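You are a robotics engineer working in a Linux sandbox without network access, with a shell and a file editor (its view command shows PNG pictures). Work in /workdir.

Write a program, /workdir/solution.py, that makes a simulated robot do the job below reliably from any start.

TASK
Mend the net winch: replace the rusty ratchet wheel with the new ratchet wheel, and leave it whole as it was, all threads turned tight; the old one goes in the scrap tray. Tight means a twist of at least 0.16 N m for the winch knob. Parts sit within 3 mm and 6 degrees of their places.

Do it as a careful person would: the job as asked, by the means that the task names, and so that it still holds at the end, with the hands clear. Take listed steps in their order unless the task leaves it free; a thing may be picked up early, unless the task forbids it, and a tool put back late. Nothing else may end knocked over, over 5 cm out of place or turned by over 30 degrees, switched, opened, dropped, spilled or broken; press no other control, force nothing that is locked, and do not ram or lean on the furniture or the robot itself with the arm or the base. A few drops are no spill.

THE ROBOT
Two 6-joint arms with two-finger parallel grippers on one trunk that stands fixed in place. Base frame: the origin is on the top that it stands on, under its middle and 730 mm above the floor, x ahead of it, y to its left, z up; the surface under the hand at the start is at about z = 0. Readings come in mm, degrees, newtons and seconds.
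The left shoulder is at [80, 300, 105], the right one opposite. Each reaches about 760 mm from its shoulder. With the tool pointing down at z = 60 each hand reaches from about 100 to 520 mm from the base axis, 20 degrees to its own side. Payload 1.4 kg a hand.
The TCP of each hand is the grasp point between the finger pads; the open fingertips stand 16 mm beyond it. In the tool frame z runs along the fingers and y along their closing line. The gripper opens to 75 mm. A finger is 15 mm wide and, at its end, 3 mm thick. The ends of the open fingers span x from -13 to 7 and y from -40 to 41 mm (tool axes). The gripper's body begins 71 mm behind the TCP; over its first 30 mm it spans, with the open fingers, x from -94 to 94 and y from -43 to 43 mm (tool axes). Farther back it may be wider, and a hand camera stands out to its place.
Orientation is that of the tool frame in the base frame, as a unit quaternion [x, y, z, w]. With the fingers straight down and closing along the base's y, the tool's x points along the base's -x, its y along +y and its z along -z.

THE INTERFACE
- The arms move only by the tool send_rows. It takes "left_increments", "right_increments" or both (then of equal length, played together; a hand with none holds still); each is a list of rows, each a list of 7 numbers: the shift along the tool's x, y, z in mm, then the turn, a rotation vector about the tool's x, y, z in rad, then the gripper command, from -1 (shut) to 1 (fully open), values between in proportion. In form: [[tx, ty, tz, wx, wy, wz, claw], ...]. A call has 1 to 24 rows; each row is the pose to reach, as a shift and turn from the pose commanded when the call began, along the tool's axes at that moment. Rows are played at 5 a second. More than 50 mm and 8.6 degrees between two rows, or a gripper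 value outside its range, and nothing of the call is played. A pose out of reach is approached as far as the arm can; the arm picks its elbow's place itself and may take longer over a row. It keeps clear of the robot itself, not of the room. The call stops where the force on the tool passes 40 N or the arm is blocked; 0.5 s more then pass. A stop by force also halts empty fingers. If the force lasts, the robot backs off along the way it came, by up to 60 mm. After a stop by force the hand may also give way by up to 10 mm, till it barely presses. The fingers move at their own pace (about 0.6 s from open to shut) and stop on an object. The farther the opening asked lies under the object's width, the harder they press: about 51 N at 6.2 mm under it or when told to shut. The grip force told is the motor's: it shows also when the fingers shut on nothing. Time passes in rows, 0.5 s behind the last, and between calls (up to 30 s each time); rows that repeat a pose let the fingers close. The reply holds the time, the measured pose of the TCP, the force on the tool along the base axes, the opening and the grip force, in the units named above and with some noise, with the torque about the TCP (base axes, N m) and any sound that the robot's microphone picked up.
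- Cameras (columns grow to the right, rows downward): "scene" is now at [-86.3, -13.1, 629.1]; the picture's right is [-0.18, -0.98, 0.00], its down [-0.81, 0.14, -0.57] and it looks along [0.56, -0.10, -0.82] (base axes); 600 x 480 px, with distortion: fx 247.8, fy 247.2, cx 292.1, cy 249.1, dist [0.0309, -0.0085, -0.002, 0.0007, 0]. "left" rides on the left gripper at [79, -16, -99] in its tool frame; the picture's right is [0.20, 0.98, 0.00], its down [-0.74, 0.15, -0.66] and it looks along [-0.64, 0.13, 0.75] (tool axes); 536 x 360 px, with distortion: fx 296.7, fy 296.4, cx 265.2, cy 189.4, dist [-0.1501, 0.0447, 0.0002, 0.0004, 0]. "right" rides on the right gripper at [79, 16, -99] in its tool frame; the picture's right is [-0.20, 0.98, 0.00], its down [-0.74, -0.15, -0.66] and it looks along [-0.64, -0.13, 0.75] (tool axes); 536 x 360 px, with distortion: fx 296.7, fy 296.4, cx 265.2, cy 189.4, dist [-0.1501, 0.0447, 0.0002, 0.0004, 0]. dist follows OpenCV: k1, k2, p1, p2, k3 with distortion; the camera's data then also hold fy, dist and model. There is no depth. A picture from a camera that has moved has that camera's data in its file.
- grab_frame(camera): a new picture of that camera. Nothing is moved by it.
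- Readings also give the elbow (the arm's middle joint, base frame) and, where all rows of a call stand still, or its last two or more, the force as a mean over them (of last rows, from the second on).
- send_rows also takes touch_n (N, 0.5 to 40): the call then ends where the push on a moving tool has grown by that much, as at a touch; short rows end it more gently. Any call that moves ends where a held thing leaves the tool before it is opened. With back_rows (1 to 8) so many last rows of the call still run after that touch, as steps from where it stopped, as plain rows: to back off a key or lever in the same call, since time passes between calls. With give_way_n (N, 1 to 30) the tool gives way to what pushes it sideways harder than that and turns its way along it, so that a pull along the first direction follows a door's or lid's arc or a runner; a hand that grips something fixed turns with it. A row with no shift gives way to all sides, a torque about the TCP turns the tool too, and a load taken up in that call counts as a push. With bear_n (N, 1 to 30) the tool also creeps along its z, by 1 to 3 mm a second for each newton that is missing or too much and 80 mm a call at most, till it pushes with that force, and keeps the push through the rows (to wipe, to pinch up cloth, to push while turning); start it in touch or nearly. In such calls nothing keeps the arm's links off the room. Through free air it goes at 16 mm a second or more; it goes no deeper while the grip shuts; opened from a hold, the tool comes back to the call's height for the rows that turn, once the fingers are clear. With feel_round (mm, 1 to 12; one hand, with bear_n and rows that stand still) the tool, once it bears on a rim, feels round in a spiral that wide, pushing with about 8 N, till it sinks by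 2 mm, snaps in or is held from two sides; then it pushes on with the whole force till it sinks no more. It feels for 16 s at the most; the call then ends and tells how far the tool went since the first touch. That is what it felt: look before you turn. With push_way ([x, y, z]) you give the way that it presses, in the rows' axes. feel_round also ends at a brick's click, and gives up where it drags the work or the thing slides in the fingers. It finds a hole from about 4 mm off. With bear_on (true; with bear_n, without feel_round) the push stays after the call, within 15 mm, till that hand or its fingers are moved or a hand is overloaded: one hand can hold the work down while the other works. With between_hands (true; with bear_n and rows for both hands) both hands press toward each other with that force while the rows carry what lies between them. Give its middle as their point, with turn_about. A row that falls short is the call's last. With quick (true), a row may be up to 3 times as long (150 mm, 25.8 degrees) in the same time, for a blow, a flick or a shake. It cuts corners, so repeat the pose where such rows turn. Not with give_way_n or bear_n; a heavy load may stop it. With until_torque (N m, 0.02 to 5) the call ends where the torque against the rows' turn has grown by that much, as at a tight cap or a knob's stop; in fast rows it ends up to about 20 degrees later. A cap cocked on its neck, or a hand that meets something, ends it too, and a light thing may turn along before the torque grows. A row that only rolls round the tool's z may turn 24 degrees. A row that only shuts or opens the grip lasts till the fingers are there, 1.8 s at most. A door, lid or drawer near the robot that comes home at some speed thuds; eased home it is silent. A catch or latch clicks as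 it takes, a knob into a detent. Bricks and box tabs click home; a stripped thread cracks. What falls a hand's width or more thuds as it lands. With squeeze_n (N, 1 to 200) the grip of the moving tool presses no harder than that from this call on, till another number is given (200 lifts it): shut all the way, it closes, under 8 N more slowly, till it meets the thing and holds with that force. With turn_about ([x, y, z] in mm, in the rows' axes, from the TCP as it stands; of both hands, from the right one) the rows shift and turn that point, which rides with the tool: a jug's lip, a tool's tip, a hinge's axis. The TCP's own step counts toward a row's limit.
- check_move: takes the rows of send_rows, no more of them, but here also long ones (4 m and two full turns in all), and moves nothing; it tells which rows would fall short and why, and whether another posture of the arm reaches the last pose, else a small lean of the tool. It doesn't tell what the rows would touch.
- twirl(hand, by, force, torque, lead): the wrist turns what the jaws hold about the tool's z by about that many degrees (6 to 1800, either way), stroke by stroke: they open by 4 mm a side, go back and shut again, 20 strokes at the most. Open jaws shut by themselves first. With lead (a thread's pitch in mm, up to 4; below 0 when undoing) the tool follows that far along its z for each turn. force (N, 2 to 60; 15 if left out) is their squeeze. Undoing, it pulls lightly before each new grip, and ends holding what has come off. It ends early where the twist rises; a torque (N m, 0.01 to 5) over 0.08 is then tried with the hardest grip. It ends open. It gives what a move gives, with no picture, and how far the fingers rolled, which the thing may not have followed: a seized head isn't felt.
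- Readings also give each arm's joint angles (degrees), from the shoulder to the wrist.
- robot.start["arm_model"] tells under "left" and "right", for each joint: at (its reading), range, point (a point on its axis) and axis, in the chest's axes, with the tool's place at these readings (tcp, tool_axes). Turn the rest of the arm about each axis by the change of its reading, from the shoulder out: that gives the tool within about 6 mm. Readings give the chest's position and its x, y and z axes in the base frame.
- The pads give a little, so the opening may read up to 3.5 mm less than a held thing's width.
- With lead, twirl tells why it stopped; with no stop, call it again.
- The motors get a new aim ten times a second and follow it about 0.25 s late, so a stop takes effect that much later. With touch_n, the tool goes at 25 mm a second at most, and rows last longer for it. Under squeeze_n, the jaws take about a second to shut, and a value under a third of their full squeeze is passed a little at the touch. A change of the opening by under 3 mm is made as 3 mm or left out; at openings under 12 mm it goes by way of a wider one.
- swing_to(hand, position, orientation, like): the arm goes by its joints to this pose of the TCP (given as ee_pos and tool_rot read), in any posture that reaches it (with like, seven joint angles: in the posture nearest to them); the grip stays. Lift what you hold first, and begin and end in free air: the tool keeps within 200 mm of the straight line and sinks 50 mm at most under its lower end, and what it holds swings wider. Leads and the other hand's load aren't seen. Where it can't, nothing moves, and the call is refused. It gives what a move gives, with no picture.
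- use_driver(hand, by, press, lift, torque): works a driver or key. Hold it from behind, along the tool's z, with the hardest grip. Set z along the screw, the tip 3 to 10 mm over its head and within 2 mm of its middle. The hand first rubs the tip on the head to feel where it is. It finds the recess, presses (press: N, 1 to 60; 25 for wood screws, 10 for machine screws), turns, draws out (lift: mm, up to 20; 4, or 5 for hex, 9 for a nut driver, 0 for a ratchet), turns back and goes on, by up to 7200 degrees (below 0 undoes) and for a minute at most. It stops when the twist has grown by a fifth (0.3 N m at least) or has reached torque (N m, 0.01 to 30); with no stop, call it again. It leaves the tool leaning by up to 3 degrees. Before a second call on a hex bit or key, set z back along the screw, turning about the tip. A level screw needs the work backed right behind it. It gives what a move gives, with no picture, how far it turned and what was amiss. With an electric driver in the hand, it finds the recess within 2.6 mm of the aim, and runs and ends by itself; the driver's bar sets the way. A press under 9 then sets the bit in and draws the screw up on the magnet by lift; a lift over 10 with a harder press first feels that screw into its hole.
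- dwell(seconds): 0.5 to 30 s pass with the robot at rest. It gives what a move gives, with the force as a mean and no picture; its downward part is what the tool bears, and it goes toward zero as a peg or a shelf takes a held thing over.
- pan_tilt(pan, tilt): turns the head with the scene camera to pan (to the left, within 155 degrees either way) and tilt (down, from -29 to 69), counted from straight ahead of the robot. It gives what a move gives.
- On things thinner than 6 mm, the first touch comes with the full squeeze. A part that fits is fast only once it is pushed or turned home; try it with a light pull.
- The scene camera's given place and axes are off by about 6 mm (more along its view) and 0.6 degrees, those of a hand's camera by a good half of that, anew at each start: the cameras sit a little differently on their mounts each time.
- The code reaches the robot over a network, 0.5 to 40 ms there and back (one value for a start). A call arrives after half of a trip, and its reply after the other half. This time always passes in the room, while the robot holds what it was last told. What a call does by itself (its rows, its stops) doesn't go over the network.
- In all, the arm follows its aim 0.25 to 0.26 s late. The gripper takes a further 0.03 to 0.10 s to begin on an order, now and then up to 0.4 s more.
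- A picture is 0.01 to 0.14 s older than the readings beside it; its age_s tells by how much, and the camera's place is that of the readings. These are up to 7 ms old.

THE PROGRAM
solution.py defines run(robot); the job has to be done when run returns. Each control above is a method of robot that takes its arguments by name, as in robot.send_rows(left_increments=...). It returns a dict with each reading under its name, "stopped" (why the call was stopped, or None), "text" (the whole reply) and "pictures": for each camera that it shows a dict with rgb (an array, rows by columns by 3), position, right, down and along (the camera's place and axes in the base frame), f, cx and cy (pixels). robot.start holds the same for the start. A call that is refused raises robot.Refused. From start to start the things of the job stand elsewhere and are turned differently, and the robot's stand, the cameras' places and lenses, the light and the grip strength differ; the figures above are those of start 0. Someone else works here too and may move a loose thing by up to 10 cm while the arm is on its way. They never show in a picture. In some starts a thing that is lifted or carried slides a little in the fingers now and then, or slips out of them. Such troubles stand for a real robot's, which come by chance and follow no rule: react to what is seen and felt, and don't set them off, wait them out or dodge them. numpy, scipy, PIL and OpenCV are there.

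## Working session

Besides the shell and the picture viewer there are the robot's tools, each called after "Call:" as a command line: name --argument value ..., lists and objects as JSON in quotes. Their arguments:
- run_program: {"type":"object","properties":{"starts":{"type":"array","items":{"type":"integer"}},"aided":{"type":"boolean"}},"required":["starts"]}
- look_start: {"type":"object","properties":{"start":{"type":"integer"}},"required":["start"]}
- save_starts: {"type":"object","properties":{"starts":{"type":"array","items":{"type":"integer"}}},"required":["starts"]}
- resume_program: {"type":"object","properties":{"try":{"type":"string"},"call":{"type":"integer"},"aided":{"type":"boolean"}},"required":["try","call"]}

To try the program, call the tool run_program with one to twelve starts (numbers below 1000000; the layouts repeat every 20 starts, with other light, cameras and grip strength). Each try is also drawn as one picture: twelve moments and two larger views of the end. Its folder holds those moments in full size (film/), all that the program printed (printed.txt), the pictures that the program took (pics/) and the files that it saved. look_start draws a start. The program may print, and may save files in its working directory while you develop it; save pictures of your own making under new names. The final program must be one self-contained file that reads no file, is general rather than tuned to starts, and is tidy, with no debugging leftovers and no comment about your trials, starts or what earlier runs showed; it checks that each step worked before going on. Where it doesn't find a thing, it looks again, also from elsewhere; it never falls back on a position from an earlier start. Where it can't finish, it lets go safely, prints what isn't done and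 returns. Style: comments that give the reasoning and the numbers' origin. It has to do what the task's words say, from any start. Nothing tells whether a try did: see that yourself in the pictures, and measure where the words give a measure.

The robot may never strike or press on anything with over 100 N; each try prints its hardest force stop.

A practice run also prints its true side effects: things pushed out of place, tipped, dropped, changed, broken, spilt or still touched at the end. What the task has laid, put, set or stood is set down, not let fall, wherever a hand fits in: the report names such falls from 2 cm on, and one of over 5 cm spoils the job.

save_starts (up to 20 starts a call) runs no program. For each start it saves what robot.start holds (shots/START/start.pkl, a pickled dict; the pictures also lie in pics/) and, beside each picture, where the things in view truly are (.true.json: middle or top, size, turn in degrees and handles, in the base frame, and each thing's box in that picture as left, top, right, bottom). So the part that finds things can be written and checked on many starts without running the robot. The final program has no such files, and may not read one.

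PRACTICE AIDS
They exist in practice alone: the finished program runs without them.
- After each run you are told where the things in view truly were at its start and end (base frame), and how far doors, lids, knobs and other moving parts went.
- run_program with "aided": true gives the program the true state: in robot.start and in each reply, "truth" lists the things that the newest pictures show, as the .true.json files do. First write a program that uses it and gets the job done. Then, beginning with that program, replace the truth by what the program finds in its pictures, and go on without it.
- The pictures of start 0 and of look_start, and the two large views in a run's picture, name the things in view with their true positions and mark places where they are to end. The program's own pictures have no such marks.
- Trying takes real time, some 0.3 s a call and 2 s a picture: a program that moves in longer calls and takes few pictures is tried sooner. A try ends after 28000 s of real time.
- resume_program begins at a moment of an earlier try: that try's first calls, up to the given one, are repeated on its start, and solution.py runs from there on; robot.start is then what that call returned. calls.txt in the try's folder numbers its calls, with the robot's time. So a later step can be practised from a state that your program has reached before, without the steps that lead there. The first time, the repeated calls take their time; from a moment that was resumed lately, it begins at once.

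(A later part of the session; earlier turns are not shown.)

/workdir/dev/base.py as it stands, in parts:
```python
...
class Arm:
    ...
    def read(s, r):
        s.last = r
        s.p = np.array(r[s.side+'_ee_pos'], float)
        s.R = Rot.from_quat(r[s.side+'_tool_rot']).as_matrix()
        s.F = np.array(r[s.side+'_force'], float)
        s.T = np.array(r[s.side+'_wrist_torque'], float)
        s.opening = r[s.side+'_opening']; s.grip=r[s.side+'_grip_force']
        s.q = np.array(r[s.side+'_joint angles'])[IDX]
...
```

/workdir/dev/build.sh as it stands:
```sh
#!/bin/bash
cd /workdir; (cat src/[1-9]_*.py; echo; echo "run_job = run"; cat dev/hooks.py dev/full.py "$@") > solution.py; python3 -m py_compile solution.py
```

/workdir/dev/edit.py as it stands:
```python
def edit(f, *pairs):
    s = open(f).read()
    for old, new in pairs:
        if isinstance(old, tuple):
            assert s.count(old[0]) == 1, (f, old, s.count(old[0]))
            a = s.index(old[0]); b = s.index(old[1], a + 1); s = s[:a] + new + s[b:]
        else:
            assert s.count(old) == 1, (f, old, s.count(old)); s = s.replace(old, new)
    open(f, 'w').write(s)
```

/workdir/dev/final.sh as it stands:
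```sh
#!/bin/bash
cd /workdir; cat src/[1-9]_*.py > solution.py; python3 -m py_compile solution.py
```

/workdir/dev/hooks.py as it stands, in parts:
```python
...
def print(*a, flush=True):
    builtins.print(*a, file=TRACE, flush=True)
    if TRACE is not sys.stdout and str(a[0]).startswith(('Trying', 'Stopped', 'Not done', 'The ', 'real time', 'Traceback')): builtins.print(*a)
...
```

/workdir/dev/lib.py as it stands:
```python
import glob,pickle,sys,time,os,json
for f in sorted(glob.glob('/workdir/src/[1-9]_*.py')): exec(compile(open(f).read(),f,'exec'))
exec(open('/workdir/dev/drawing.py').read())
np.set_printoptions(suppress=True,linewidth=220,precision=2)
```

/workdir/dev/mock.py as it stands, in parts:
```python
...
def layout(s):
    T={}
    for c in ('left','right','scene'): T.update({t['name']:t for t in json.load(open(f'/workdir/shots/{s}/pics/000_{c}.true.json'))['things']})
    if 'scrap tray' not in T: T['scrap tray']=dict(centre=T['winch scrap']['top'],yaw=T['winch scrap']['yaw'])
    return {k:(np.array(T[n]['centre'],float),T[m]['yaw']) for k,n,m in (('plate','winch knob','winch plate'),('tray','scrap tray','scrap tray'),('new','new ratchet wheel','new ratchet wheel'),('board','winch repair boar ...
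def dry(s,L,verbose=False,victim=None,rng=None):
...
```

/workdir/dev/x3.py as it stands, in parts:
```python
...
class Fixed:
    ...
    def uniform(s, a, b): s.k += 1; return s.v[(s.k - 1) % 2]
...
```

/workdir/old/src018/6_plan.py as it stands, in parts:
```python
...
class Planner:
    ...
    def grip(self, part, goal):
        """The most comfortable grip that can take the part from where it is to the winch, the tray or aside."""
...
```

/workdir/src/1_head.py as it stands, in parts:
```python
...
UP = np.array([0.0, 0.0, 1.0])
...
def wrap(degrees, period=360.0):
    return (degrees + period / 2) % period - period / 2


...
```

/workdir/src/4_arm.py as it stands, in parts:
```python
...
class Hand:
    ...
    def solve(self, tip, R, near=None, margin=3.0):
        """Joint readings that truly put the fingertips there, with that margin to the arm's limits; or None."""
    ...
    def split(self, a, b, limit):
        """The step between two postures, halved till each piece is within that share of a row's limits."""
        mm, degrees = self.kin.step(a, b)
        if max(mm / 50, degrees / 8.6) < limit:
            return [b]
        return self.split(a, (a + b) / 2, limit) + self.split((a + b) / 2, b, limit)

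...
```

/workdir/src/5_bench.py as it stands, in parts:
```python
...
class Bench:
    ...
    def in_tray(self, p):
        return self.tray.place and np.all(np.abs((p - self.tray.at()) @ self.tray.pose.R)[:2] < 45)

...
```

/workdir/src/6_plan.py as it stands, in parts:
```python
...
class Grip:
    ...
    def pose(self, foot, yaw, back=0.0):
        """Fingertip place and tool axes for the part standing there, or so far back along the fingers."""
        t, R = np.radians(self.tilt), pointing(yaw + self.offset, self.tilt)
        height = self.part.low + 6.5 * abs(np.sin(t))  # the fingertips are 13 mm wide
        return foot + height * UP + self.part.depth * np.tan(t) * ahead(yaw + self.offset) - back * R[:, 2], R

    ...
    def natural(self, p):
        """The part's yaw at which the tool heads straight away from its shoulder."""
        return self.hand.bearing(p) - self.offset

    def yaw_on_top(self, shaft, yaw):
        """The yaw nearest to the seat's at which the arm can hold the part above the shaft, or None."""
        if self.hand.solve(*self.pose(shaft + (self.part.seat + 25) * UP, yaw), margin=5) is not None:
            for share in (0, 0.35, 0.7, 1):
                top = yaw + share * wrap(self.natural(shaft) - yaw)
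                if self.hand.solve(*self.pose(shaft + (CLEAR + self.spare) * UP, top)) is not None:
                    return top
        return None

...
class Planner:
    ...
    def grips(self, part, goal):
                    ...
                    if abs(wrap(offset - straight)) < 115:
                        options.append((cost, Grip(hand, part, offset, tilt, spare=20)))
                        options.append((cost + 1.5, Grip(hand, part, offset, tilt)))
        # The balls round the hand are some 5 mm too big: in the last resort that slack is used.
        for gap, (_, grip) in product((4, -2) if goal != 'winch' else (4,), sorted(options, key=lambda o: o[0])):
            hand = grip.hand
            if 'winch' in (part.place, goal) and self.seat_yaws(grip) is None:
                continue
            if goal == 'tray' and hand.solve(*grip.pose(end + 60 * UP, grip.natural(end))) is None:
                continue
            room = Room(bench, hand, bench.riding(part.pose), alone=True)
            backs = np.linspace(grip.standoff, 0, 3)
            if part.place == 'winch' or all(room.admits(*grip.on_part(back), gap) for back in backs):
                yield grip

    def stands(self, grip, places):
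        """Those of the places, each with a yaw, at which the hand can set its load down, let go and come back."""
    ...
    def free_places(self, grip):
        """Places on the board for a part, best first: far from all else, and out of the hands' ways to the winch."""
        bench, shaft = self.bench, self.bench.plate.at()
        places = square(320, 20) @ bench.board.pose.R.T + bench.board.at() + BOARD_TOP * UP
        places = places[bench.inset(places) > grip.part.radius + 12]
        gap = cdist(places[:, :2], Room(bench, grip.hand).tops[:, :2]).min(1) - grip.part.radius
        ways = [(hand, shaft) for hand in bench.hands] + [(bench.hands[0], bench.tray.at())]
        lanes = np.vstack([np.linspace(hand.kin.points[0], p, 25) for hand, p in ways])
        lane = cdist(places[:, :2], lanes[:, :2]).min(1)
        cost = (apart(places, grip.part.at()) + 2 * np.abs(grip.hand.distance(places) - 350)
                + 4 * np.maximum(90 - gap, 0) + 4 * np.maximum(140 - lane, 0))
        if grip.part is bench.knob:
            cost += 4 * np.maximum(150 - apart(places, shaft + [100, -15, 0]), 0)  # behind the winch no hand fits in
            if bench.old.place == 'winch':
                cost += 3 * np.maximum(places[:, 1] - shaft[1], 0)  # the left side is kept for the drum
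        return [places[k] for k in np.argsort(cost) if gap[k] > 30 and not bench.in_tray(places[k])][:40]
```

```bash
cd /workdir && tail -c 50 src/5_bench.py | od -c | tail -3; tail -c 50 src/6_plan.py | od -c | tail -3; tail -c 20 src/4_arm.py | od -c | tail -3; awk 'length>120{print FILENAME": "FNR}' src/*.py; cat dev/mc.py; cat dev/go.py; cat dev/full.py
```

```text
0000040                       r   e   t   u   r   n       F   a   l   s
0000060   e  \n
0000062
0000040   (   p   l   a   c   e   s   [   k   ]   )   ]   [   :   4   0
0000060   ]  \n
0000062
0000000   3   7   .   5       -       1   ,       -   1   ,       1   )
0000020   )  \n  \n  \n
0000024
exec(open('/workdir/dev/mock.py').read().split("if __name__")[0])
rng=np.random.default_rng(int(sys.argv[1]))
for victim in sys.argv[2:]:
    print(victim, sum(dry(s,layout(s),victim=victim,rng=rng) for s in range(20)), 'of 20')
def main(robot):
    run_job(robot)

# ---------------- logging wrappers ----------------
TRUE = {'winch': 'winch plate', 'scrap tray': 'scrap tray', 'rusty wheel': 'rusty ratchet wheel', 'new wheel': 'new ratchet wheel',
        'drum': 'strap drum', 'crank': 'winch crank', 'knob': 'winch knob'}
MID = {'winch': (20, 0, 71), 'scrap tray': (0, 0, 14), 'rusty wheel': (0, 0, 10.4), 'new wheel': (0, 0, 10.4), 'drum': (0, 0, 36.6),
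       'crank': (35, 0, 21.2), 'knob': (0, 0, 7)}
DEPTH = [0]
def say(*a): print('[%3d %3.0fs]' % (SPY.n, SPY.clock), ' ' * DEPTH[0], *a, flush=True)
def v(x, n=1): return '(' + ' '.join('%.*f' % (n, k) for k in np.ravel(x)) + ')'
def state(part):
    p, R = part.pose.world(); t = tr(TRUE[part.name])
    s = '%s %s/%.1f/%.1f' % (part.name[:5], v(p), part.yaw(), lean_of(R))
    if t: s += ' T-est %s/%.0f/%s' % (v(np.array(t['centre']) - p - R @ MID[part.name]), wrap(t['yaw'] - part.yaw(), part.period or 360), t['tilt'])
    return s
def nice(a):
    if isinstance(a, Part): return a.name
    if isinstance(a, Hand): return a.side
    if isinstance(a, Grip): return 'Grip(%s %s off %.0f tilt %.0f)' % (a.hand.side, a.part.name, a.offset, a.tilt)
    if isinstance(a, np.ndarray): return v(a) if a.size < 4 else '.'
    if isinstance(a, float): return '%.1f' % a
    if isinstance(a, (tuple, list)): return '[%s]' % ','.join(map(nice, a[:3]))
    return str(a)
def traced(cls, name, ck=False):
    inner = getattr(cls, name)
    def outer(self, *a, **k):
        if ck:
            SPY.args = a; checkpoint((self, a), '%03d_%s' % (SPY.n, name))
        say(name, *map(nice, a), *['%s=%s' % (x, nice(y)) for x, y in k.items()])
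        DEPTH[0] += 1
        try: return inner(self, *a, **k)
        except Trouble as e:
            say('!!', name, type(e).__name__, e); raise
        finally: DEPTH[0] -= 1
    setattr(cls, name, outer)
for name in dir(Job):
    if not name.startswith('_') and callable(getattr(Job, name)) and name not in ('off_centre', 'turning', 'fingers_yaw', 'regrip', 'check_knob', 'work', 'knob_height', 'hold', 'travel_to_any', 'in_line', 'lies_at'):
        traced(Job, name, ck=name in ('achieve', 'put_on', 'take_off', 'set_down', 'slide_home', 'screw_on', 'tighten', 'inspect'))
_fit = fit
def fit(*a, **k):
    global LAST
    out = _fit(*a, **k); LAST = out[0]
    return out
_look = Bench.look
def look(self, *hands, **k):
    before = [(h.tip(), h.tool.R) for h in hands]; t0 = time.process_time()
    seen = _look(self, *hands, **k)
    bodies = list(dict.fromkeys(e.body for e in LAST))
    say('LOOK', *['%s d%s r%s' % (h.side[0], v(h.tip() - p), v(np.degrees(logrot(h.tool.R @ R.T)))) for h, (p, R) in zip(hands, before)],
        ' '.join('%s%s:%.2f' % ('' if b in seen else '~', b.name[:5], support(LAST, b)) for b in bodies), 'cpu %.1f' % (time.process_time() - t0))
    for b in bodies:
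        if b in (self.plate, k.get('seek')) or b.place == 'hand' and b is not self.crank or b is self.knob or b in (self.crank, self.new) and self.new.place == 'winch' and any(f.name in ('look_at_turns', 'screw_on') for f in traceback.extract_stack()): say('       ', state(b))
    for i, view in enumerate(dict.fromkeys(e.view for e in LAST)): snap('look%d' % i, view, LAST)
    return seen
Bench.look = look
_spot = Bench.spot
def spot(self, view, part, *a, **k):
    ok = _spot(self, view, part, *a, **k); say('SPOT', ok, state(part))
    return ok
Bench.spot = spot
_send = Hand.send
def send(self, aims, *a, **k):
    ok = _send(self, aims, *a, **k)
    who = [f.name for f in traceback.extract_stack()[-4:-1] if f.name not in ('follow', 'outer')][-1]
    say('.', who, self.side[0], 'tip', v(self.tip()), 'aim-q', v(self.aim - self.q), 'F', v(SPY.last[self.side + '_force'], 0), 'T', v(self.torque, 2), 'o %.1f' % self.opening,
        state(self.load) if self.load else '')
    return ok
Hand.send = send
STEPS = lambda b: [(b.knob, 'aside'), (b.drum, 'aside'), (b.old, 'tray'), (b.new, 'winch'), (b.drum, 'winch'), (b.knob, 'winch')]
def resume(path):
    job, args = restore(path)
    H = globals()['Hand']; globals()['Hand'] = lambda *a: None
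    fresh = Bench(None); globals()['Hand'] = H
    for a, b in zip(job.bench.parts, fresh.parts):
        a.__dict__.update({k: v for k, v in b.__dict__.items() if k not in ('pose', 'place')})
    for h in job.bench.hands: h.body = Body(hand_shape(h.opening, h.mirror), h.tool)
    return job, args
def steps(job, first, last=6):
    for part, goal in STEPS(job.bench)[first:last]:
        checkpoint((job, (part, goal)), '%03d_step' % SPY.n)
        job.carry(part, goal)
    checkpoint((job, ()), '%03d_end' % SPY.n)
```

```bash
cd /workdir && printf '\n\n' >> src/5_bench.py && printf '\n\n' >> src/6_plan.py && cat dev/mock.py && dev/final.sh && (time python3 dev/mc.py 3 drum > /tmp/mc_drum.txt 2>&1 &  time python3 dev/mc.py 3 knob > /tmp/mc_knob.txt 2>&1; wait) ; tail -30 /tmp/mc_drum.txt | cut -c1-250; tail -30 /tmp/mc_knob.txt | cut -c1-250
```

```text
# kinematic dry run: ideal arms with joint friction, no pictures
exec(open('/workdir/dev/lib.py').read())
import traceback
class Mock:
    class Refused(Exception): pass
    def __init__(s,st):
        s.start=st; s.kin={k:Kinematics(st,k) for k in ('left','right')}; s.t=0; s.n=0; s.pics=0
        s.q={k:np.array(st[k+'_joint angles'])[JOINTS] for k in s.kin}; s.aim=None; s.open={k:75. for k in s.kin}; s.worst=(99,)
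    def send_rows(s,quick=False,**kw):
        s.n+=1; s.t+=0.5
        for k in s.kin:
            rows=kw.get(k+'_increments')
            if rows is None: continue
            h=s.job.bench.hands[k=='right']; kin=s.kin[k]; p0,R0,_=kin.forward(h.aim); aim=h.aim; lp,lR=p0,R0
            assert 1<=len(rows)<=24
            room=Room(s.job.bench,h,[p for p in (s.job.bench.known()) if p in s.ignore()])
            for r in rows:
                p,R=p0+R0@r[:3],R0@rotvec(r[3:6]); m=3 if quick else 1
                assert np.linalg.norm(p-lp)<=50*m and np.degrees(np.linalg.norm(logrot(lR.T@R)))<=8.6*m,'row too long'
                lp,lR=p,R; aim=kin.inverse(p,R,aim)[0]; a=aim-h.strain(s.q[k],0*UP)+h.sag
                s.q[k]=np.clip(s.q[k],a-FRICTION,a+FRICTION); s.t+=0.2
                o=37.5*(r[6]+1); s.open[k]=max(o,s.part.width)
                c=room.clearance(s.q[k]); s.worst=min(s.worst,(round(float(c),1),s.n,k,s.part.name,''.join(f.name[:6]+'>' for f in traceback.extract_stack()[-7:-2])))
        out={'stopped':None}
        for k,kin in s.kin.items():
            p,R,_=kin.forward(s.q[k]); q=np.zeros(7); q[JOINTS]=s.q[k]
            out.update({k+'_ee_pos':p,k+'_tool_rot':Rotation.from_matrix(R).as_quat(),k+'_joint angles':q,k+'_opening':s.open[k],k+'_force':[0,0,0],k+'_wrist_torque':[0,0,0]})
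        return out
    def ignore(s):
        names={f.name for f in traceback.extract_stack()}; B=s.job.bench
        if 'travel' in names: return []
        return B.riding(s.part.pose)+(B.riding(B.plate.pose) if names&{'take_off','put_on'} or s.part.place=='winch' else [])
    def check_move(s,**kw):
        (k,rows),=kw.items(); h=s.job.bench.hands[k[0]=='r']; p0,R0,_=h.kin.forward(h.aim)
        for r in rows:
            c=p0+R0@r[:3]+R0@rotvec(r[3:6])@[86,16*h.mirror,-104]
            if np.linalg.norm(c-(h.kin.points[0]*[1,1,0]+20*ahead(h.bearing(c))+105*UP))<63: return {'text':'short'}
        return {'text':'every row is in reach'}
def layout(s):
    T={}
    for c in ('left','right','scene'): T.update({t['name']:t for t in json.load(open(f'/workdir/shots/{s}/pics/000_{c}.true.json'))['things']})
    if 'scrap tray' not in T: T['scrap tray']=dict(centre=T['winch scrap']['top'],yaw=T['winch scrap']['yaw'])
    return {k:(np.array(T[n]['centre'],float),T[m]['yaw']) for k,n,m in (('plate','winch knob','winch plate'),('tray','scrap tray','scrap tray'),('new','new ratchet wheel','new ratchet wheel'),('board','winch repair board','winch repair board'))}
def dry(s,L,verbose=False,victim=None,rng=None):
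    st=pickle.load(open(f'/workdir/shots/{s}/start.pkl','rb')); rb=Mock(st); job=rb.job=Job(rb); B=job.bench; notes=[]; moved=[]
    def survey():
        B.board.pose.p,B.board.pose.R=L['board'][0]*[1,1,0],rz(L['board'][1]+90)
        for p in (B.old,B.drum,B.crank,B.knob): B.seat(p)
        for k in ('plate','tray','new'): B.stand(getattr(B,k),*L[k])
    def look(*hands,seek=None):
        for h in hands: h.looks+=1; rb.pics+=1
        if victim and seek is getattr(B,victim) and not moved and seek.place=='loose' and (rb.goal=='winch' or victim=='tray'):
            p0=seek.at()
            for _ in range(200):
                B.stand(seek,p0+rng.uniform(60,100)*ahead(rng.uniform(0,360)),seek.yaw())
                mine=np.vstack([b.cloud() for b in B.riding(seek.pose)]); rest=np.vstack([b.cloud() for b in B.known() if b not in B.riding(seek.pose) and b.place!='hand'])
                if cdist(mine[:,:2],rest[:,:2]).min()>15 and B.inset(seek.at())>seek.radius*0.5 and not (victim!='tray' and B.in_tray(seek.at())): break
            else: B.stand(seek,p0,seek.yaw())
            moved.append(seek.at()); notes.append('MOVED %s yaw %.0f'%(seek.at()[:2].round(),seek.yaw()))
        if len(hands)==2: notes.append('eyes%.0f'%abs(wrap(heading(hands[0].tool.R[:,1])-heading(hands[1].tool.R[:,1]))))
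        return set(B.known())
    B.survey,B.look,B.look_at_turns=survey,look,look
    lower=job.lower
    def low(hand,p,yaw): hand.move(hand.carrying_to(p,yaw),pace=7,free=False); return p[2]
    job.lower=low; job.tighten=lambda g: True
    carry=job.carry
    def c(part,goal):
        rb.part=part; rb.goal=goal; t=rb.t; carry(part,goal); g=job.grip
        notes.append('| %s>%s %s t%d %s %.0fs'%(part.name[:4],goal[0],g.hand.side[0].upper(),g.tilt,part.at()[:2].round().astype(int) if goal=='aside' else '',rb.t-t))
    job.carry=c; B.on_shaft=lambda hand,part: part.place=='winch'; t0=time.time(); rb.part=B.knob
    try: job.work(list(range(6))); [job.retire(h) for h in B.hands]; res='ok'
    except Trouble as e:
        res='FAIL '+str(e)
        if verbose: traceback.print_exc()
    last=None; out=[]
    for n in notes:
        if n!=last: out.append(n)
        last=n
    if victim and res=='ok' and rb.worst[0]>-2: return True
    print(s,victim,res,'%.0fs %d calls %d pics cpu %.0f'%(rb.t,rb.n,rb.pics,time.time()-t0),rb.worst,'\n    ',' '.join(out),flush=True)
    return res=='ok'
if __name__=='__main__':
    for s in map(int,sys.argv[1:] or range(20)): dry(s,layout(s),len(sys.argv)>1)
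5 drum ok 286s 117 calls 49 pics cpu 5 (-7.8, 72, 'left', 'drum', 'achiev>c>carry>move>follow>') 
     | knob>a L t12 [452 123] 92s | drum>a L t36 [373  82] 14s | rust>t L t27  15s eyes126 | new >w R t27  34s MOVED [451.  46.] yaw -23 eyes123 | drum>w L t36  35s eyes107 | knob>w L t12  94s
drum 20 of 20
knob 20 of 20
real	1m35.580s
user	1m34.310s
sys	0m0.560s

real	1m35.727s
user	1m34.330s
sys	0m0.476s
```

```bash
cd /workdir && (python3 dev/mock.py > /tmp/mock.txt 2>&1 & python3 dev/mc.py 3 new tray > /tmp/mc_new.txt 2>&1; wait); cut -c1-260 /tmp/mock.txt; cut -c1-260 /tmp/mc_new.txt; python3 - <<'E'
exec(open('/workdir/dev/mock.py').read().split("if __name__")[0])
for s in range(20):
    L=layout(s); print(s, {k:(v[0][:2].round().astype(int).tolist(), round(v[1])) for k,v in L.items()})
E
```

```text
0 None ok 304s 137 calls 48 pics cpu 4 (8.9, 46, 'left', 'drum', 'carry>set_do>low>move>follow>') 
     | knob>a R t12 [ 399 -219] 100s | drum>a L t36 [432 162] 19s | rust>t L t27  17s eyes136 | new >w R t27  32s eyes124 | drum>w L t36  32s eyes104 | knob>w R t12  103s
1 None ok 300s 134 calls 47 pics cpu 4 (9.0, 34, 'right', 'knob', 'carry>set_do>low>move>follow>') 
     | knob>a R t12 [ 408 -285] 98s | drum>a L t36 [388  35] 18s | rust>t L t27  16s eyes138 | new >w R t27  32s eyes119 | drum>w L t36  33s eyes101 | knob>w R t12  100s
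2 None ok 280s 116 calls 48 pics cpu 4 (8.9, 45, 'left', 'rusty wheel', 'c>carry>set_do>let_go>releas>') 
     | knob>a L t12 [217  39] 91s | drum>a L t36 [437 199] 14s | rust>t L t27  17s eyes68 | new >w R t27  33s eyes131 | drum>w L t36  33s eyes93 | knob>w L t12  91s
3 None ok 287s 116 calls 48 pics cpu 4 (8.8, 25, 'left', 'knob', 'carry>set_do>low>move>follow>') 
     | knob>a L t12 [216  -4] 92s | drum>a L t36 [441 149] 15s | rust>t L t27  16s eyes58 | new >w R t27  34s eyes125 | drum>w L t36  33s eyes97 | knob>w L t12  94s
4 None ok 294s 135 calls 48 pics cpu 4 (7.2, 44, 'left', 'drum', 'carry>set_do>low>move>follow>') 
     | knob>a L t12 [ 336 -109] 99s | drum>a L t36 [432 153] 14s | rust>t L t27  15s eyes85 | new >w R t27  33s eyes124 | drum>w L t36  33s eyes99 | knob>w L t12  98s
5 None ok 285s 116 calls 48 pics cpu 4 (8.9, 26, 'left', 'knob', 'c>carry>set_do>let_go>releas>') 
     | knob>a L t12 [452 123] 92s | drum>a L t36 [373  82] 14s | rust>t L t27  15s eyes126 | new >w R t27  34s eyes123 | drum>w L t36  33s eyes107 | knob>w L t12  93s
6 None ok 289s 123 calls 51 pics cpu 4 (7.3, 38, 'left', 'drum', 'carry>set_do>low>move>follow>') 
     | knob>a L t18 [218   1] 99s | drum>a L t36 [438 141] 14s | rust>t L t27  15s eyes84 | new >w R t27  31s eyes117 | drum>w L t36  32s eyes91 | knob>w L t18  95s
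7 None ok 299s 135 calls 48 pics cpu 4 (9.0, 35, 'left', 'knob', 'carry>set_do>low>move>follow>') 
     | knob>a L t12 [446 168] 100s | drum>a L t36 [418  50] 15s | rust>t L t27  17s eyes126 | new >w R t27  34s eyes117 | drum>w L t36  34s eyes107 | knob>w L t12  98s
8 None ok 299s 125 calls 51 pics cpu 4 (8.8, 40, 'left', 'drum', 'carry>set_do>low>move>follow>') 
     | knob>a R t24 [ 398 -215] 99s | drum>a L t36 [438 145] 20s | rust>t L t27  15s eyes91 | new >w R t27  30s eyes129 | drum>w L t36  32s eyes87 | knob>w R t24  101s
9 None ok 300s 134 calls 47 pics cpu 4 (4.4, 81, 'left', 'drum', 'achiev>c>carry>move>follow>') 
     | knob>a R t12 [ 398 -225] 98s | drum>a L t36 [418 -45] 18s | rust>t L t27  16s eyes134 | new >w R t27  31s eyes116 | drum>w L t36  34s eyes113 | knob>w R t12  100s
10 None ok 297s 135 calls 48 pics cpu 4 (4.6, 81, 'left', 'drum', 'achiev>c>carry>move>follow>') 
     | knob>a L t12 [448 140] 100s | drum>a L t36 [426 240] 15s | rust>t L t27  16s eyes128 | new >w R t27  33s eyes134 | drum>w L t36  33s eyes105 | knob>w L t12  98s
11 None ok 289s 120 calls 50 pics cpu 4 (7.9, 28, 'left', 'knob', 'c>carry>set_do>let_go>releas>') 
     | knob>a L t18 [217  26] 96s | drum>a L t36 [445 131] 14s | rust>t L t27  16s eyes130 | new >w R t27  34s eyes123 | drum>w L t36  32s eyes97 | knob>w L t18  95s
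12 None ok 307s 137 calls 48 pics cpu 4 (9.0, 35, 'right', 'knob', 'carry>set_do>low>move>follow>') 
     | knob>a R t12 [ 387 -170] 100s | drum>a L t36 [387  50] 19s | rust>t L t27  17s eyes121 | new >w R t27  32s eyes117 | drum>w L t36  33s eyes122 | knob>w R t12  103s
13 None ok 293s 135 calls 48 pics cpu 4 (8.7, 55, 'left', 'rusty wheel', 'c>carry>set_do>let_go>releas>') 
     | knob>a L t12 [216  -3] 99s | drum>a L t36 [439 173] 14s | rust>t L t27  16s eyes67 | new >w R t27  33s eyes91 | drum>w L t36  32s eyes93 | knob>w L t12  97s
14 None ok 290s 130 calls 46 pics cpu 4 (8.8, 43, 'right', 'drum', 'carry>set_do>low>move>follow>') 
     | knob>a R t12 [ 411 -309] 98s | drum>a R t36 [ 425 -449] 16s | rust>t R t27  16s eyes96 | new >w R t27  29s eyes70 | drum>w R t36  32s eyes97 | knob>w R t12  96s
15 None ok 296s 134 calls 47 pics cpu 4 (9.0, 34, 'right', 'knob', 'carry>set_do>low>move>follow>') 
     | knob>a R t12 [ 402 -345] 98s | drum>a L t36 [389  35] 18s | rust>t L t33  16s eyes55 | new >w R t27  31s eyes123 | drum>w L t36  30s eyes91 | knob>w R t12  100s
16 None ok 289s 118 calls 48 pics cpu 4 (8.9, 36, 'left', 'drum', 'carry>set_do>low>move>follow>') 
     | knob>a R t12 [ 405 -179] 92s | drum>a L t36 [441 140] 19s | rust>t L t27  15s eyes134 | new >w R t27  30s eyes127 | drum>w L t36  32s eyes105 | knob>w R t12  97s
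17 None ok 291s 135 calls 48 pics cpu 4 (8.9, 44, 'left', 'drum', 'carry>set_do>low>move>follow>') 
     | knob>a L t12 [208  54] 99s | drum>a L t36 [436 202] 14s | rust>t L t27  15s eyes128 | new >w R t27  31s eyes123 | drum>w L t36  33s eyes95 | knob>w L t12  97s
18 None ok 293s 123 calls 51 pics cpu 4 (8.6, 49, 'left', 'rusty wheel', 'c>carry>set_do>let_go>releas>') 
     | knob>a L t18 [210  28] 99s | drum>a L t36 [441 193] 16s | rust>t L t27  15s eyes75 | new >w R t27  31s eyes118 | drum>w L t30  33s eyes85 | knob>w L t18  96s
19 None ok 298s 125 calls 51 pics cpu 5 (6.2, 76, 'left', 'drum', 'achiev>c>carry>move>follow>') 
     | knob>a R t18 [ 398 -223] 99s | drum>a L t36 [438 137] 20s | rust>t L t27  15s eyes88 | new >w R t27  30s eyes130 | drum>w L t30  31s eyes86 | knob>w R t18  100s
new 20 of 20
tray 20 of 20
0 {'plate': ([290, -46], -100), 'tray': ([283, 124], -89), 'new': ([230, -341], -134), 'board': ([337, -120], -89)}
1 {'plate': ([285, -116], -104), 'tray': ([238, 120], -90), 'new': ([261, -350], -108), 'board': ([288, -125], -90)}
2 {'plate': ([339, 56], -83), 'tray': ([287, 264], -90), 'new': ([310, -226], -132), 'board': ([337, 19], -90)}
3 {'plate': ([321, 52], -76), 'tray': ([296, 218], -92), 'new': ([240, -174], 45), 'board': ([335, -28], -92)}
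4 {'plate': ([306, 75], -47), 'tray': ([280, 255], -89), 'new': ([225, -169], -16), 'board': ([334, 11], -89)}
5 {'plate': ([283, 3], -37), 'tray': ([279, 204], -89), 'new': ([292, -187], 18), 'board': ([335, -39], -89)}
6 {'plate': ([353, 4], -51), 'tray': ([286, 226], -90), 'new': ([240, -183], -108), 'board': ([338, -19], -90)}
7 {'plate': ([278, 49], -83), 'tray': ([280, 244], -94), 'new': ([262, -177], 100), 'board': ([314, -3], -94)}
8 {'plate': ([377, -11], -133), 'tray': ([288, 170], -90), 'new': ([228, -185], 13), 'board': ([338, -75], -90)}
9 {'plate': ([250, -69], -89), 'tray': ([288, 120], -90), 'new': ([203, -342], -127), 'board': ([338, -125], -90)}
10 {'plate': ([288, 22], -103), 'tray': ([278, 222], -89), 'new': ([232, -213], 22), 'board': ([331, -22], -89)}
11 {'plate': ([327, 9], -98), 'tray': ([302, 226], -94), 'new': ([312, -258], 79), 'board': ([334, -22], -94)}
12 {'plate': ([226, -8], -101), 'tray': ([238, 156], -90), 'new': ([268, -331], -39), 'board': ([287, -90], -90)}
13 {'plate': ([338, 72], -62), 'tray': ([293, 261], -91), 'new': ([204, -192], 57), 'board': ([336, 15], -91)}
14 {'plate': ([298, -127], -55), 'tray': ([295, 61], -92), 'new': ([285, -390], 141), 'board': ([335, -186], -92)}
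15 {'plate': ([322, -133], -94), 'tray': ([240, 163], -91), 'new': ([159, -114], 67), 'board': ([287, -83], -91)}
16 {'plate': ([291, -5], -99), 'tray': ([290, 152], -93), 'new': ([258, -189], -123), 'board': ([329, -95], -93)}
17 {'plate': ([327, 75], -92), 'tray': ([286, 235], -93), 'new': ([214, -151], 86), 'board': ([325, -12], -93)}
18 {'plate': ([385, 37], -144), 'tray': ([297, 248], -94), 'new': ([217, -194], -171), 'board': ([328, 0], -94)}
19 {'plate': ([381, -23], -137), 'tray': ([287, 162], -90), 'new': ([236, -215], -54), 'board': ([338, -83], -90)}
```

```bash
cd /workdir && sed -i 's/cost += 3 \* np.maximum(places\[:, 1\] - shaft\[1\], 0)/cost += 5 * np.maximum(places[:, 1] - shaft[1], 0)/' src/6_plan.py && dev/final.sh && cat dev/lib.py | head -20; (python3 dev/mock.py 0 1 2 3 4 5 6 7 8 9 > /tmp/mock.txt 2>&1 & python3 dev/mock.py 10 11 12 13 14 15 16 17 18 19 > /tmp/mock2.txt 2>&1; wait); cat /tmp/mock.txt /tmp/mock2.txt | cut -c1-90 | paste - - | cut -c1-30,88-200; grep -h "free_places\|bring_over\|lower " runs/027_start10[57]/trace.txt runs/027_start110/trace.txt 2>/dev/null | head
```

```text
import glob,pickle,sys,time,os,json
for f in sorted(glob.glob('/workdir/src/[1-9]_*.py')): exec(compile(open(f).read(),f,'exec'))
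exec(open('/workdir/dev/drawing.py').read())
np.set_printoptions(suppress=True,linewidth=220,precision=2)
0 None ok 304s 137 calls 48 pi>fo	     | knob>a R t12 [ 399 -219] 100s | drum>a L t36 [432 162] 19s | rust>t L t27  17s eyes
1 None ok 300s 134 calls 47 pie>f	     | knob>a R t12 [ 408 -285] 98s | drum>a L t36 [388  35] 18s | rust>t L t27  16s eyes1
2 None ok 280s 116 calls 48 pi>le	     | knob>a L t12 [217  39] 91s | drum>a L t36 [437 199] 14s | rust>t L t27  17s eyes68 
3 None ok 287s 116 calls 48 pi>fo	     | knob>a L t12 [216  -4] 92s | drum>a L t36 [441 149] 15s | rust>t L t27  16s eyes58 
4 None ok 294s 135 calls 48 pi>fo	     | knob>a L t12 [ 336 -109] 99s | drum>a L t36 [432 153] 14s | rust>t L t27  15s eyes8
5 None ok 285s 116 calls 48 pioll	     | knob>a L t12 [433  83] 92s | drum>a L t36 [411 162] 14s | rust>t L t27  16s eyes126
6 None ok 289s 123 calls 51 pi>fo	     | knob>a L t18 [218   1] 99s | drum>a L t36 [438 141] 14s | rust>t L t27  15s eyes84 
Trying again: the left hand has 51 pics cpu 8 (-11.0, 101, 'left', 'knob', 'achiev>free_h>sink>mo
     | knob>a L t12 [ 326 -105yes	8 None ok 299s 125 calls 51 pics cpu 4 (8.8, 40, 'left', 'drum', 'carry>set_do>low>move>fo
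     | knob>a R t24 [ 398 -215es9	9 None ok 300s 134 calls 47 pics cpu 4 (4.4, 81, 'left', 'drum', 'achiev>c>carry>move>foll
     | knob>a R t12 [ 398 -225es1	Trying again: there is no room to set the knob down
Trying again: there is no roompu 8 (-11.0, 55, 'left', 'knob', 'achiev>free_h>sink>mo
     | knob>a R t12 [ 394 -181es1	11 None ok 289s 120 calls 50 pics cpu 4 (4.1, 88, 'left', 'knob', 'c>carry>take>move>follo
     | knob>a L t18 [216   6] 130	12 None ok 307s 137 calls 48 pics cpu 4 (9.0, 35, 'right', 'knob', 'carry>set_do>low>move>
     | knob>a R t12 [ 387 -170yes	13 None ok 293s 135 calls 48 pics cpu 4 (8.7, 55, 'left', 'rusty wheel', 'c>carry>set_do>l
     | knob>a L t12 [216  -3] 67 	14 None ok 290s 130 calls 46 pics cpu 4 (8.8, 43, 'right', 'drum', 'carry>set_do>low>move>
     | knob>a R t12 [ 411 -309eye	15 None ok 296s 134 calls 47 pics cpu 4 (9.0, 34, 'right', 'knob', 'carry>set_do>low>move>
     | knob>a R t12 [ 402 -345es5	16 None ok 289s 118 calls 48 pics cpu 4 (8.9, 36, 'left', 'drum', 'carry>set_do>low>move>f
     | knob>a R t12 [ 405 -179es1	17 None ok 291s 135 calls 48 pics cpu 4 (8.9, 44, 'left', 'drum', 'carry>set_do>low>move>f
     | knob>a L t12 [208  54] 128	18 None ok 293s 123 calls 51 pics cpu 4 (8.6, 49, 'left', 'rusty wheel', 'c>carry>set_do>l
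     | knob>a L t18 [210  28] 75 	19 None ok 298s 125 calls 51 pics cpu 4 (6.2, 76, 'left', 'drum', 'achiev>c>carry>move>fol
     | knob>a R t18 [ 398 -223es8	
```

```bash
cd /workdir && python3 dev/mock.py 7 10 2>&1 | cut -c1-300; cat > /tmp/dbg.py <<'E'
exec(open('/workdir/dev/mock.py').read().split("if __name__")[0])
_fp=Planner.free_places
def fp(self,grip):
    out=_fp(self,grip)
    if grip.part.name=='knob':
        print('places',grip.hand.side,[tuple(p[:2].round().astype(int).tolist()) for p in out])
        st=list(self.stands(grip,out)); print('stands',len(st),[(tuple(p[:2].round().astype(int).tolist()),round(wrap(y-grip.natural(p)))) for p,y in st[:20]])
    return out
Planner.free_places=fp
for s in map(int,sys.argv[1:]): dry(s,layout(s))
E
python3 /tmp/dbg.py 10 7 2>&1 | cut -c1-900 | head -14
```

```text
Trying again: the left hand has no free way to [279.  48. 153.]
7 None ok 322s 148 calls 51 pics cpu 7 (-11.0, 101, 'left', 'knob', 'achiev>free_h>sink>move>follow>') 
     | knob>a L t12 [ 326 -105] 100s | drum>a L t36 [424 130] 14s | rust>t L t27  17s eyes126 | new >w R t27  34s eyes117 | drum>w L t36  33s eyes107 | knob>w L t12  102s
Trying again: there is no room to set the knob down
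Trying again: there is no room to set the knob down
10 None ok 352s 169 calls 54 pics cpu 8 (-11.0, 55, 'left', 'knob', 'achiev>free_h>sink>move>follow>') 
     | knob>a R t12 [ 394 -181] 21s | drum>a L t36 [428 120] 18s | rust>t L t27  15s eyes128 | new >w R t27  32s eyes134 | drum>w L t36  33s eyes105 | knob>w L t12  106s
places left [(413, -141), (393, -141), (393, -161), (373, -161), (373, -141), (353, -162), (433, -140), (374, -181), (413, -121), (413, -161), (353, -142), (433, -120), (453, -120), (333, -162), (394, -181), (453, -140), (432, -100), (433, -160), (393, -121), (452, -100), (354, -182), (333, -142), (414, -181), (412, -101), (374, -201), (373, -121), (432, -80), (394, -201), (452, -80), (453, -160), (434, -180), (450, 20), (452, -60), (353, -122), (432, -60), (334, -182), (414, -201), (392, -101), (313, -142), (412, -81)]
stands 0 []
Trying again: there is no room to set the knob down
places left [(413, -141), (393, -141), (393, -161), (373, -161), (373, -141), (353, -162), (433, -140), (374, -181), (413, -121), (413, -161), (353, -142), (433, -120), (453, -120), (333, -162), (394, -181), (453, -140), (432, -100), (433, -160), (393, -121), (452, -100), (354, -182), (333, -142), (414, -181), (412, -101), (374, -201), (373, -121), (432, -80), (394, -201), (452, -80), (453, -160), (434, -180), (450, 20), (452, -60), (353, -122), (432, -60), (334, -182), (414, -201), (392, -101), (313, -142), (412, -81)]
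stands 0 []
places left [(413, -141), (393, -141), (393, -161), (373, -161), (353, -162), (373, -141), (374, -181), (433, -140), (413, -121), (353, -142), (413, -161), (433, -120), (333, -162), (453, -120), (394, -181), (453, -140), (432, -100), (433, -160), (393, -121), (354, -182), (333, -142), (452, -100), (414, -181), (412, -101), (374, -201), (450, 20), (373, -121), (432, -80), (394, -201), (452, -80), (453, -160), (434, -180), (452, -60), (334, -182), (313, -142), (432, -60), (353, -122), (451, 0), (414, -201), (313, -162)]
stands 0 []
Trying again: there is no room to set the knob down
places left [(413, -141), (393, -141), (393, -161), (373, -161), (353, -162), (373, -141), (374, -181), (433, -140), (413, -121), (353, -142), (413, -161), (433, -120), (333, -162), (453, -120), (394, -181), (453, -140), (432, -100), (433, -160), (393, -121), (354, -182), (333, -142), (452, -100), (414, -181), (412, -101), (374, -201), (450, 20), (373, -121), (432, -80), (394, -201), (452, -80), (453, -160), (434, -180), (452, -60), (334, -182), (313, -142), (432, -60), (353, -122), (451, 0), (414, -201), (313, -162)]
stands 0 []
places right [(393, -161), (394, -181), (394, -201), (374, -181), (373, -161), (394, -221), (393, -141), (413, -161), (413, -141), (414, -181), (373, -141), (414, -201), (374, -201), (414, -221), (395, -241), (415, -241), (415, -261), (353, -162), (395, -261), (374, -221), (433, -140), (433, -160), (434, -180), (375, -241), (416, -281), (434, -200), (396, -281), (434, -220), (416, -301), (375, -261), (353, -142), (435, -240), (354, -182), (396, -301), (413, -121), (435, -260), (416, -321), (376, -281), (396, -321), (453, -140)]
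stands 264 [((393, -161), 0), ((394, -181), 0), ((394, -201), 0), ((374, -181), 0), ((373, -161), 0), ((394, -221), 0), ((393, -161), -30), ((393, -161), 30), ((393, -141), 0), ((394, -181), -30), ((394, -181), 30), ((413, -161), 0), ((394, -201), -30), ((394, -201), 30), ((413, -141), 0), ((374, -181), -30), ((374, -181), 30), ((414, -181), 0), ((373, -161), -30), ((373, -161), 30)]
10 None ok 352s 169 calls 54 pics cpu 12 (-11.0, 55, 'left', 'knob', 'achiev>free_h>sink>move>follow>') 
     | knob>a R t12 [ 394 -181] 21s | drum>a L t36 [428 120] 18s | rust>t L t27  15s eyes128 | new >w R t27  32s eyes134 | drum>w L t36  33s eyes105 | knob>w L t12  106s
```

```bash
cd /workdir && python3 - <<'E'
exec(open('dev/edit.py').read())
edit('src/6_plan.py',
 ("cost += 5 * np.maximum(places[:, 1] - shaft[1], 0)","cost += 3 * np.maximum(places[:, 1] - shaft[1], 0)"),
 ("""        return [places[k] for k in np.argsort(cost) if gap[k] > 30 and not bench.in_tray(places[k])][:40]
""","""        free = (places[k] for k in np.argsort(cost) if gap[k] > 30 and not bench.in_tray(places[k]))
        return list(islice((p for p in free if grip.reaches(p + 60 * UP)), 40))
"""),
 ('''    def yaw_on_top(self, shaft, yaw):
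''','''    def reaches(self, p):
        return self.hand.solve(*self.pose(p, self.natural(p))) is not None

    def yaw_on_top(self, shaft, yaw):
'''),
 ("if goal == 'tray' and hand.solve(*grip.pose(end + 60 * UP, grip.natural(end))) is None:","if goal == 'tray' and not grip.reaches(end + 60 * UP):"),
)
E
cat > dev/mc_layout.py <<'E'
exec(open('/workdir/dev/mock.py').read().split("if __name__")[0])
seed=int(sys.argv[1]); good=0; n=0
for rep in range(int(sys.argv[2])):
  for s in range(20):
    if len(sys.argv)>3 and (rep,s)!=tuple(map(int,sys.argv[3:5])): continue
    rng=np.random.default_rng([seed,rep,s])
    L=layout(s)
    p,y=L['plate']; p=p+np.r_[rng.uniform(-20,20),rng.uniform(-20,5),0]; p[0]=np.clip(p[0],226,385); L['plate']=(p,np.clip(y+rng.uniform(-15,15),-145,-35))
    p,y=L['new']; L['new']=(p+np.r_[rng.uniform(-5,30),rng.uniform(-30,10),0],rng.uniform(-180,180))
    import io,contextlib
    buf=io.StringIO()
    with contextlib.redirect_stdout(buf): ok=dry(s,L)
    t=buf.getvalue(); worst=float(t.split('cpu')[1].split('(')[1].split(',')[0]); n+=1; good+=ok
    if not ok or 'Trying' in t or worst<0 or len(sys.argv)>3: print('rep',rep,{k:(v[0][:2].round().astype(int).tolist(), round(v[1])) for k,v in L.items()},'\n',t,flush=True)
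print(good,'of',n)
E
(python3 dev/mc_layout.py 1 3 > /tmp/l1.txt 2>&1 & python3 dev/mc_layout.py 2 3 > /tmp/l2.txt 2>&1; wait); cut -c1-260 /tmp/l1.txt /tmp/l2.txt
```

```text
60 of 60
60 of 60
```

```bash
cd /workdir && dev/build.sh dev/go.py && df -h /workdir | tail -1 && cat dev/brief.sh
```

```text
/dev/vda        252G  6.1G   76G   8% /
#!/bin/bash
for r in "$@"; do f=runs/$r/trace.txt; [ -f $f ] || f=runs/$r/printed.txt; echo "=== $r"; grep -E 'STOP|NOTE|Trying|Stopped|Not done|Traceback|Error|~|SPOT False|find |square_up|raise_load|sink' $f | cut -c1-${W:-190} | head -${N:-14}; done
```

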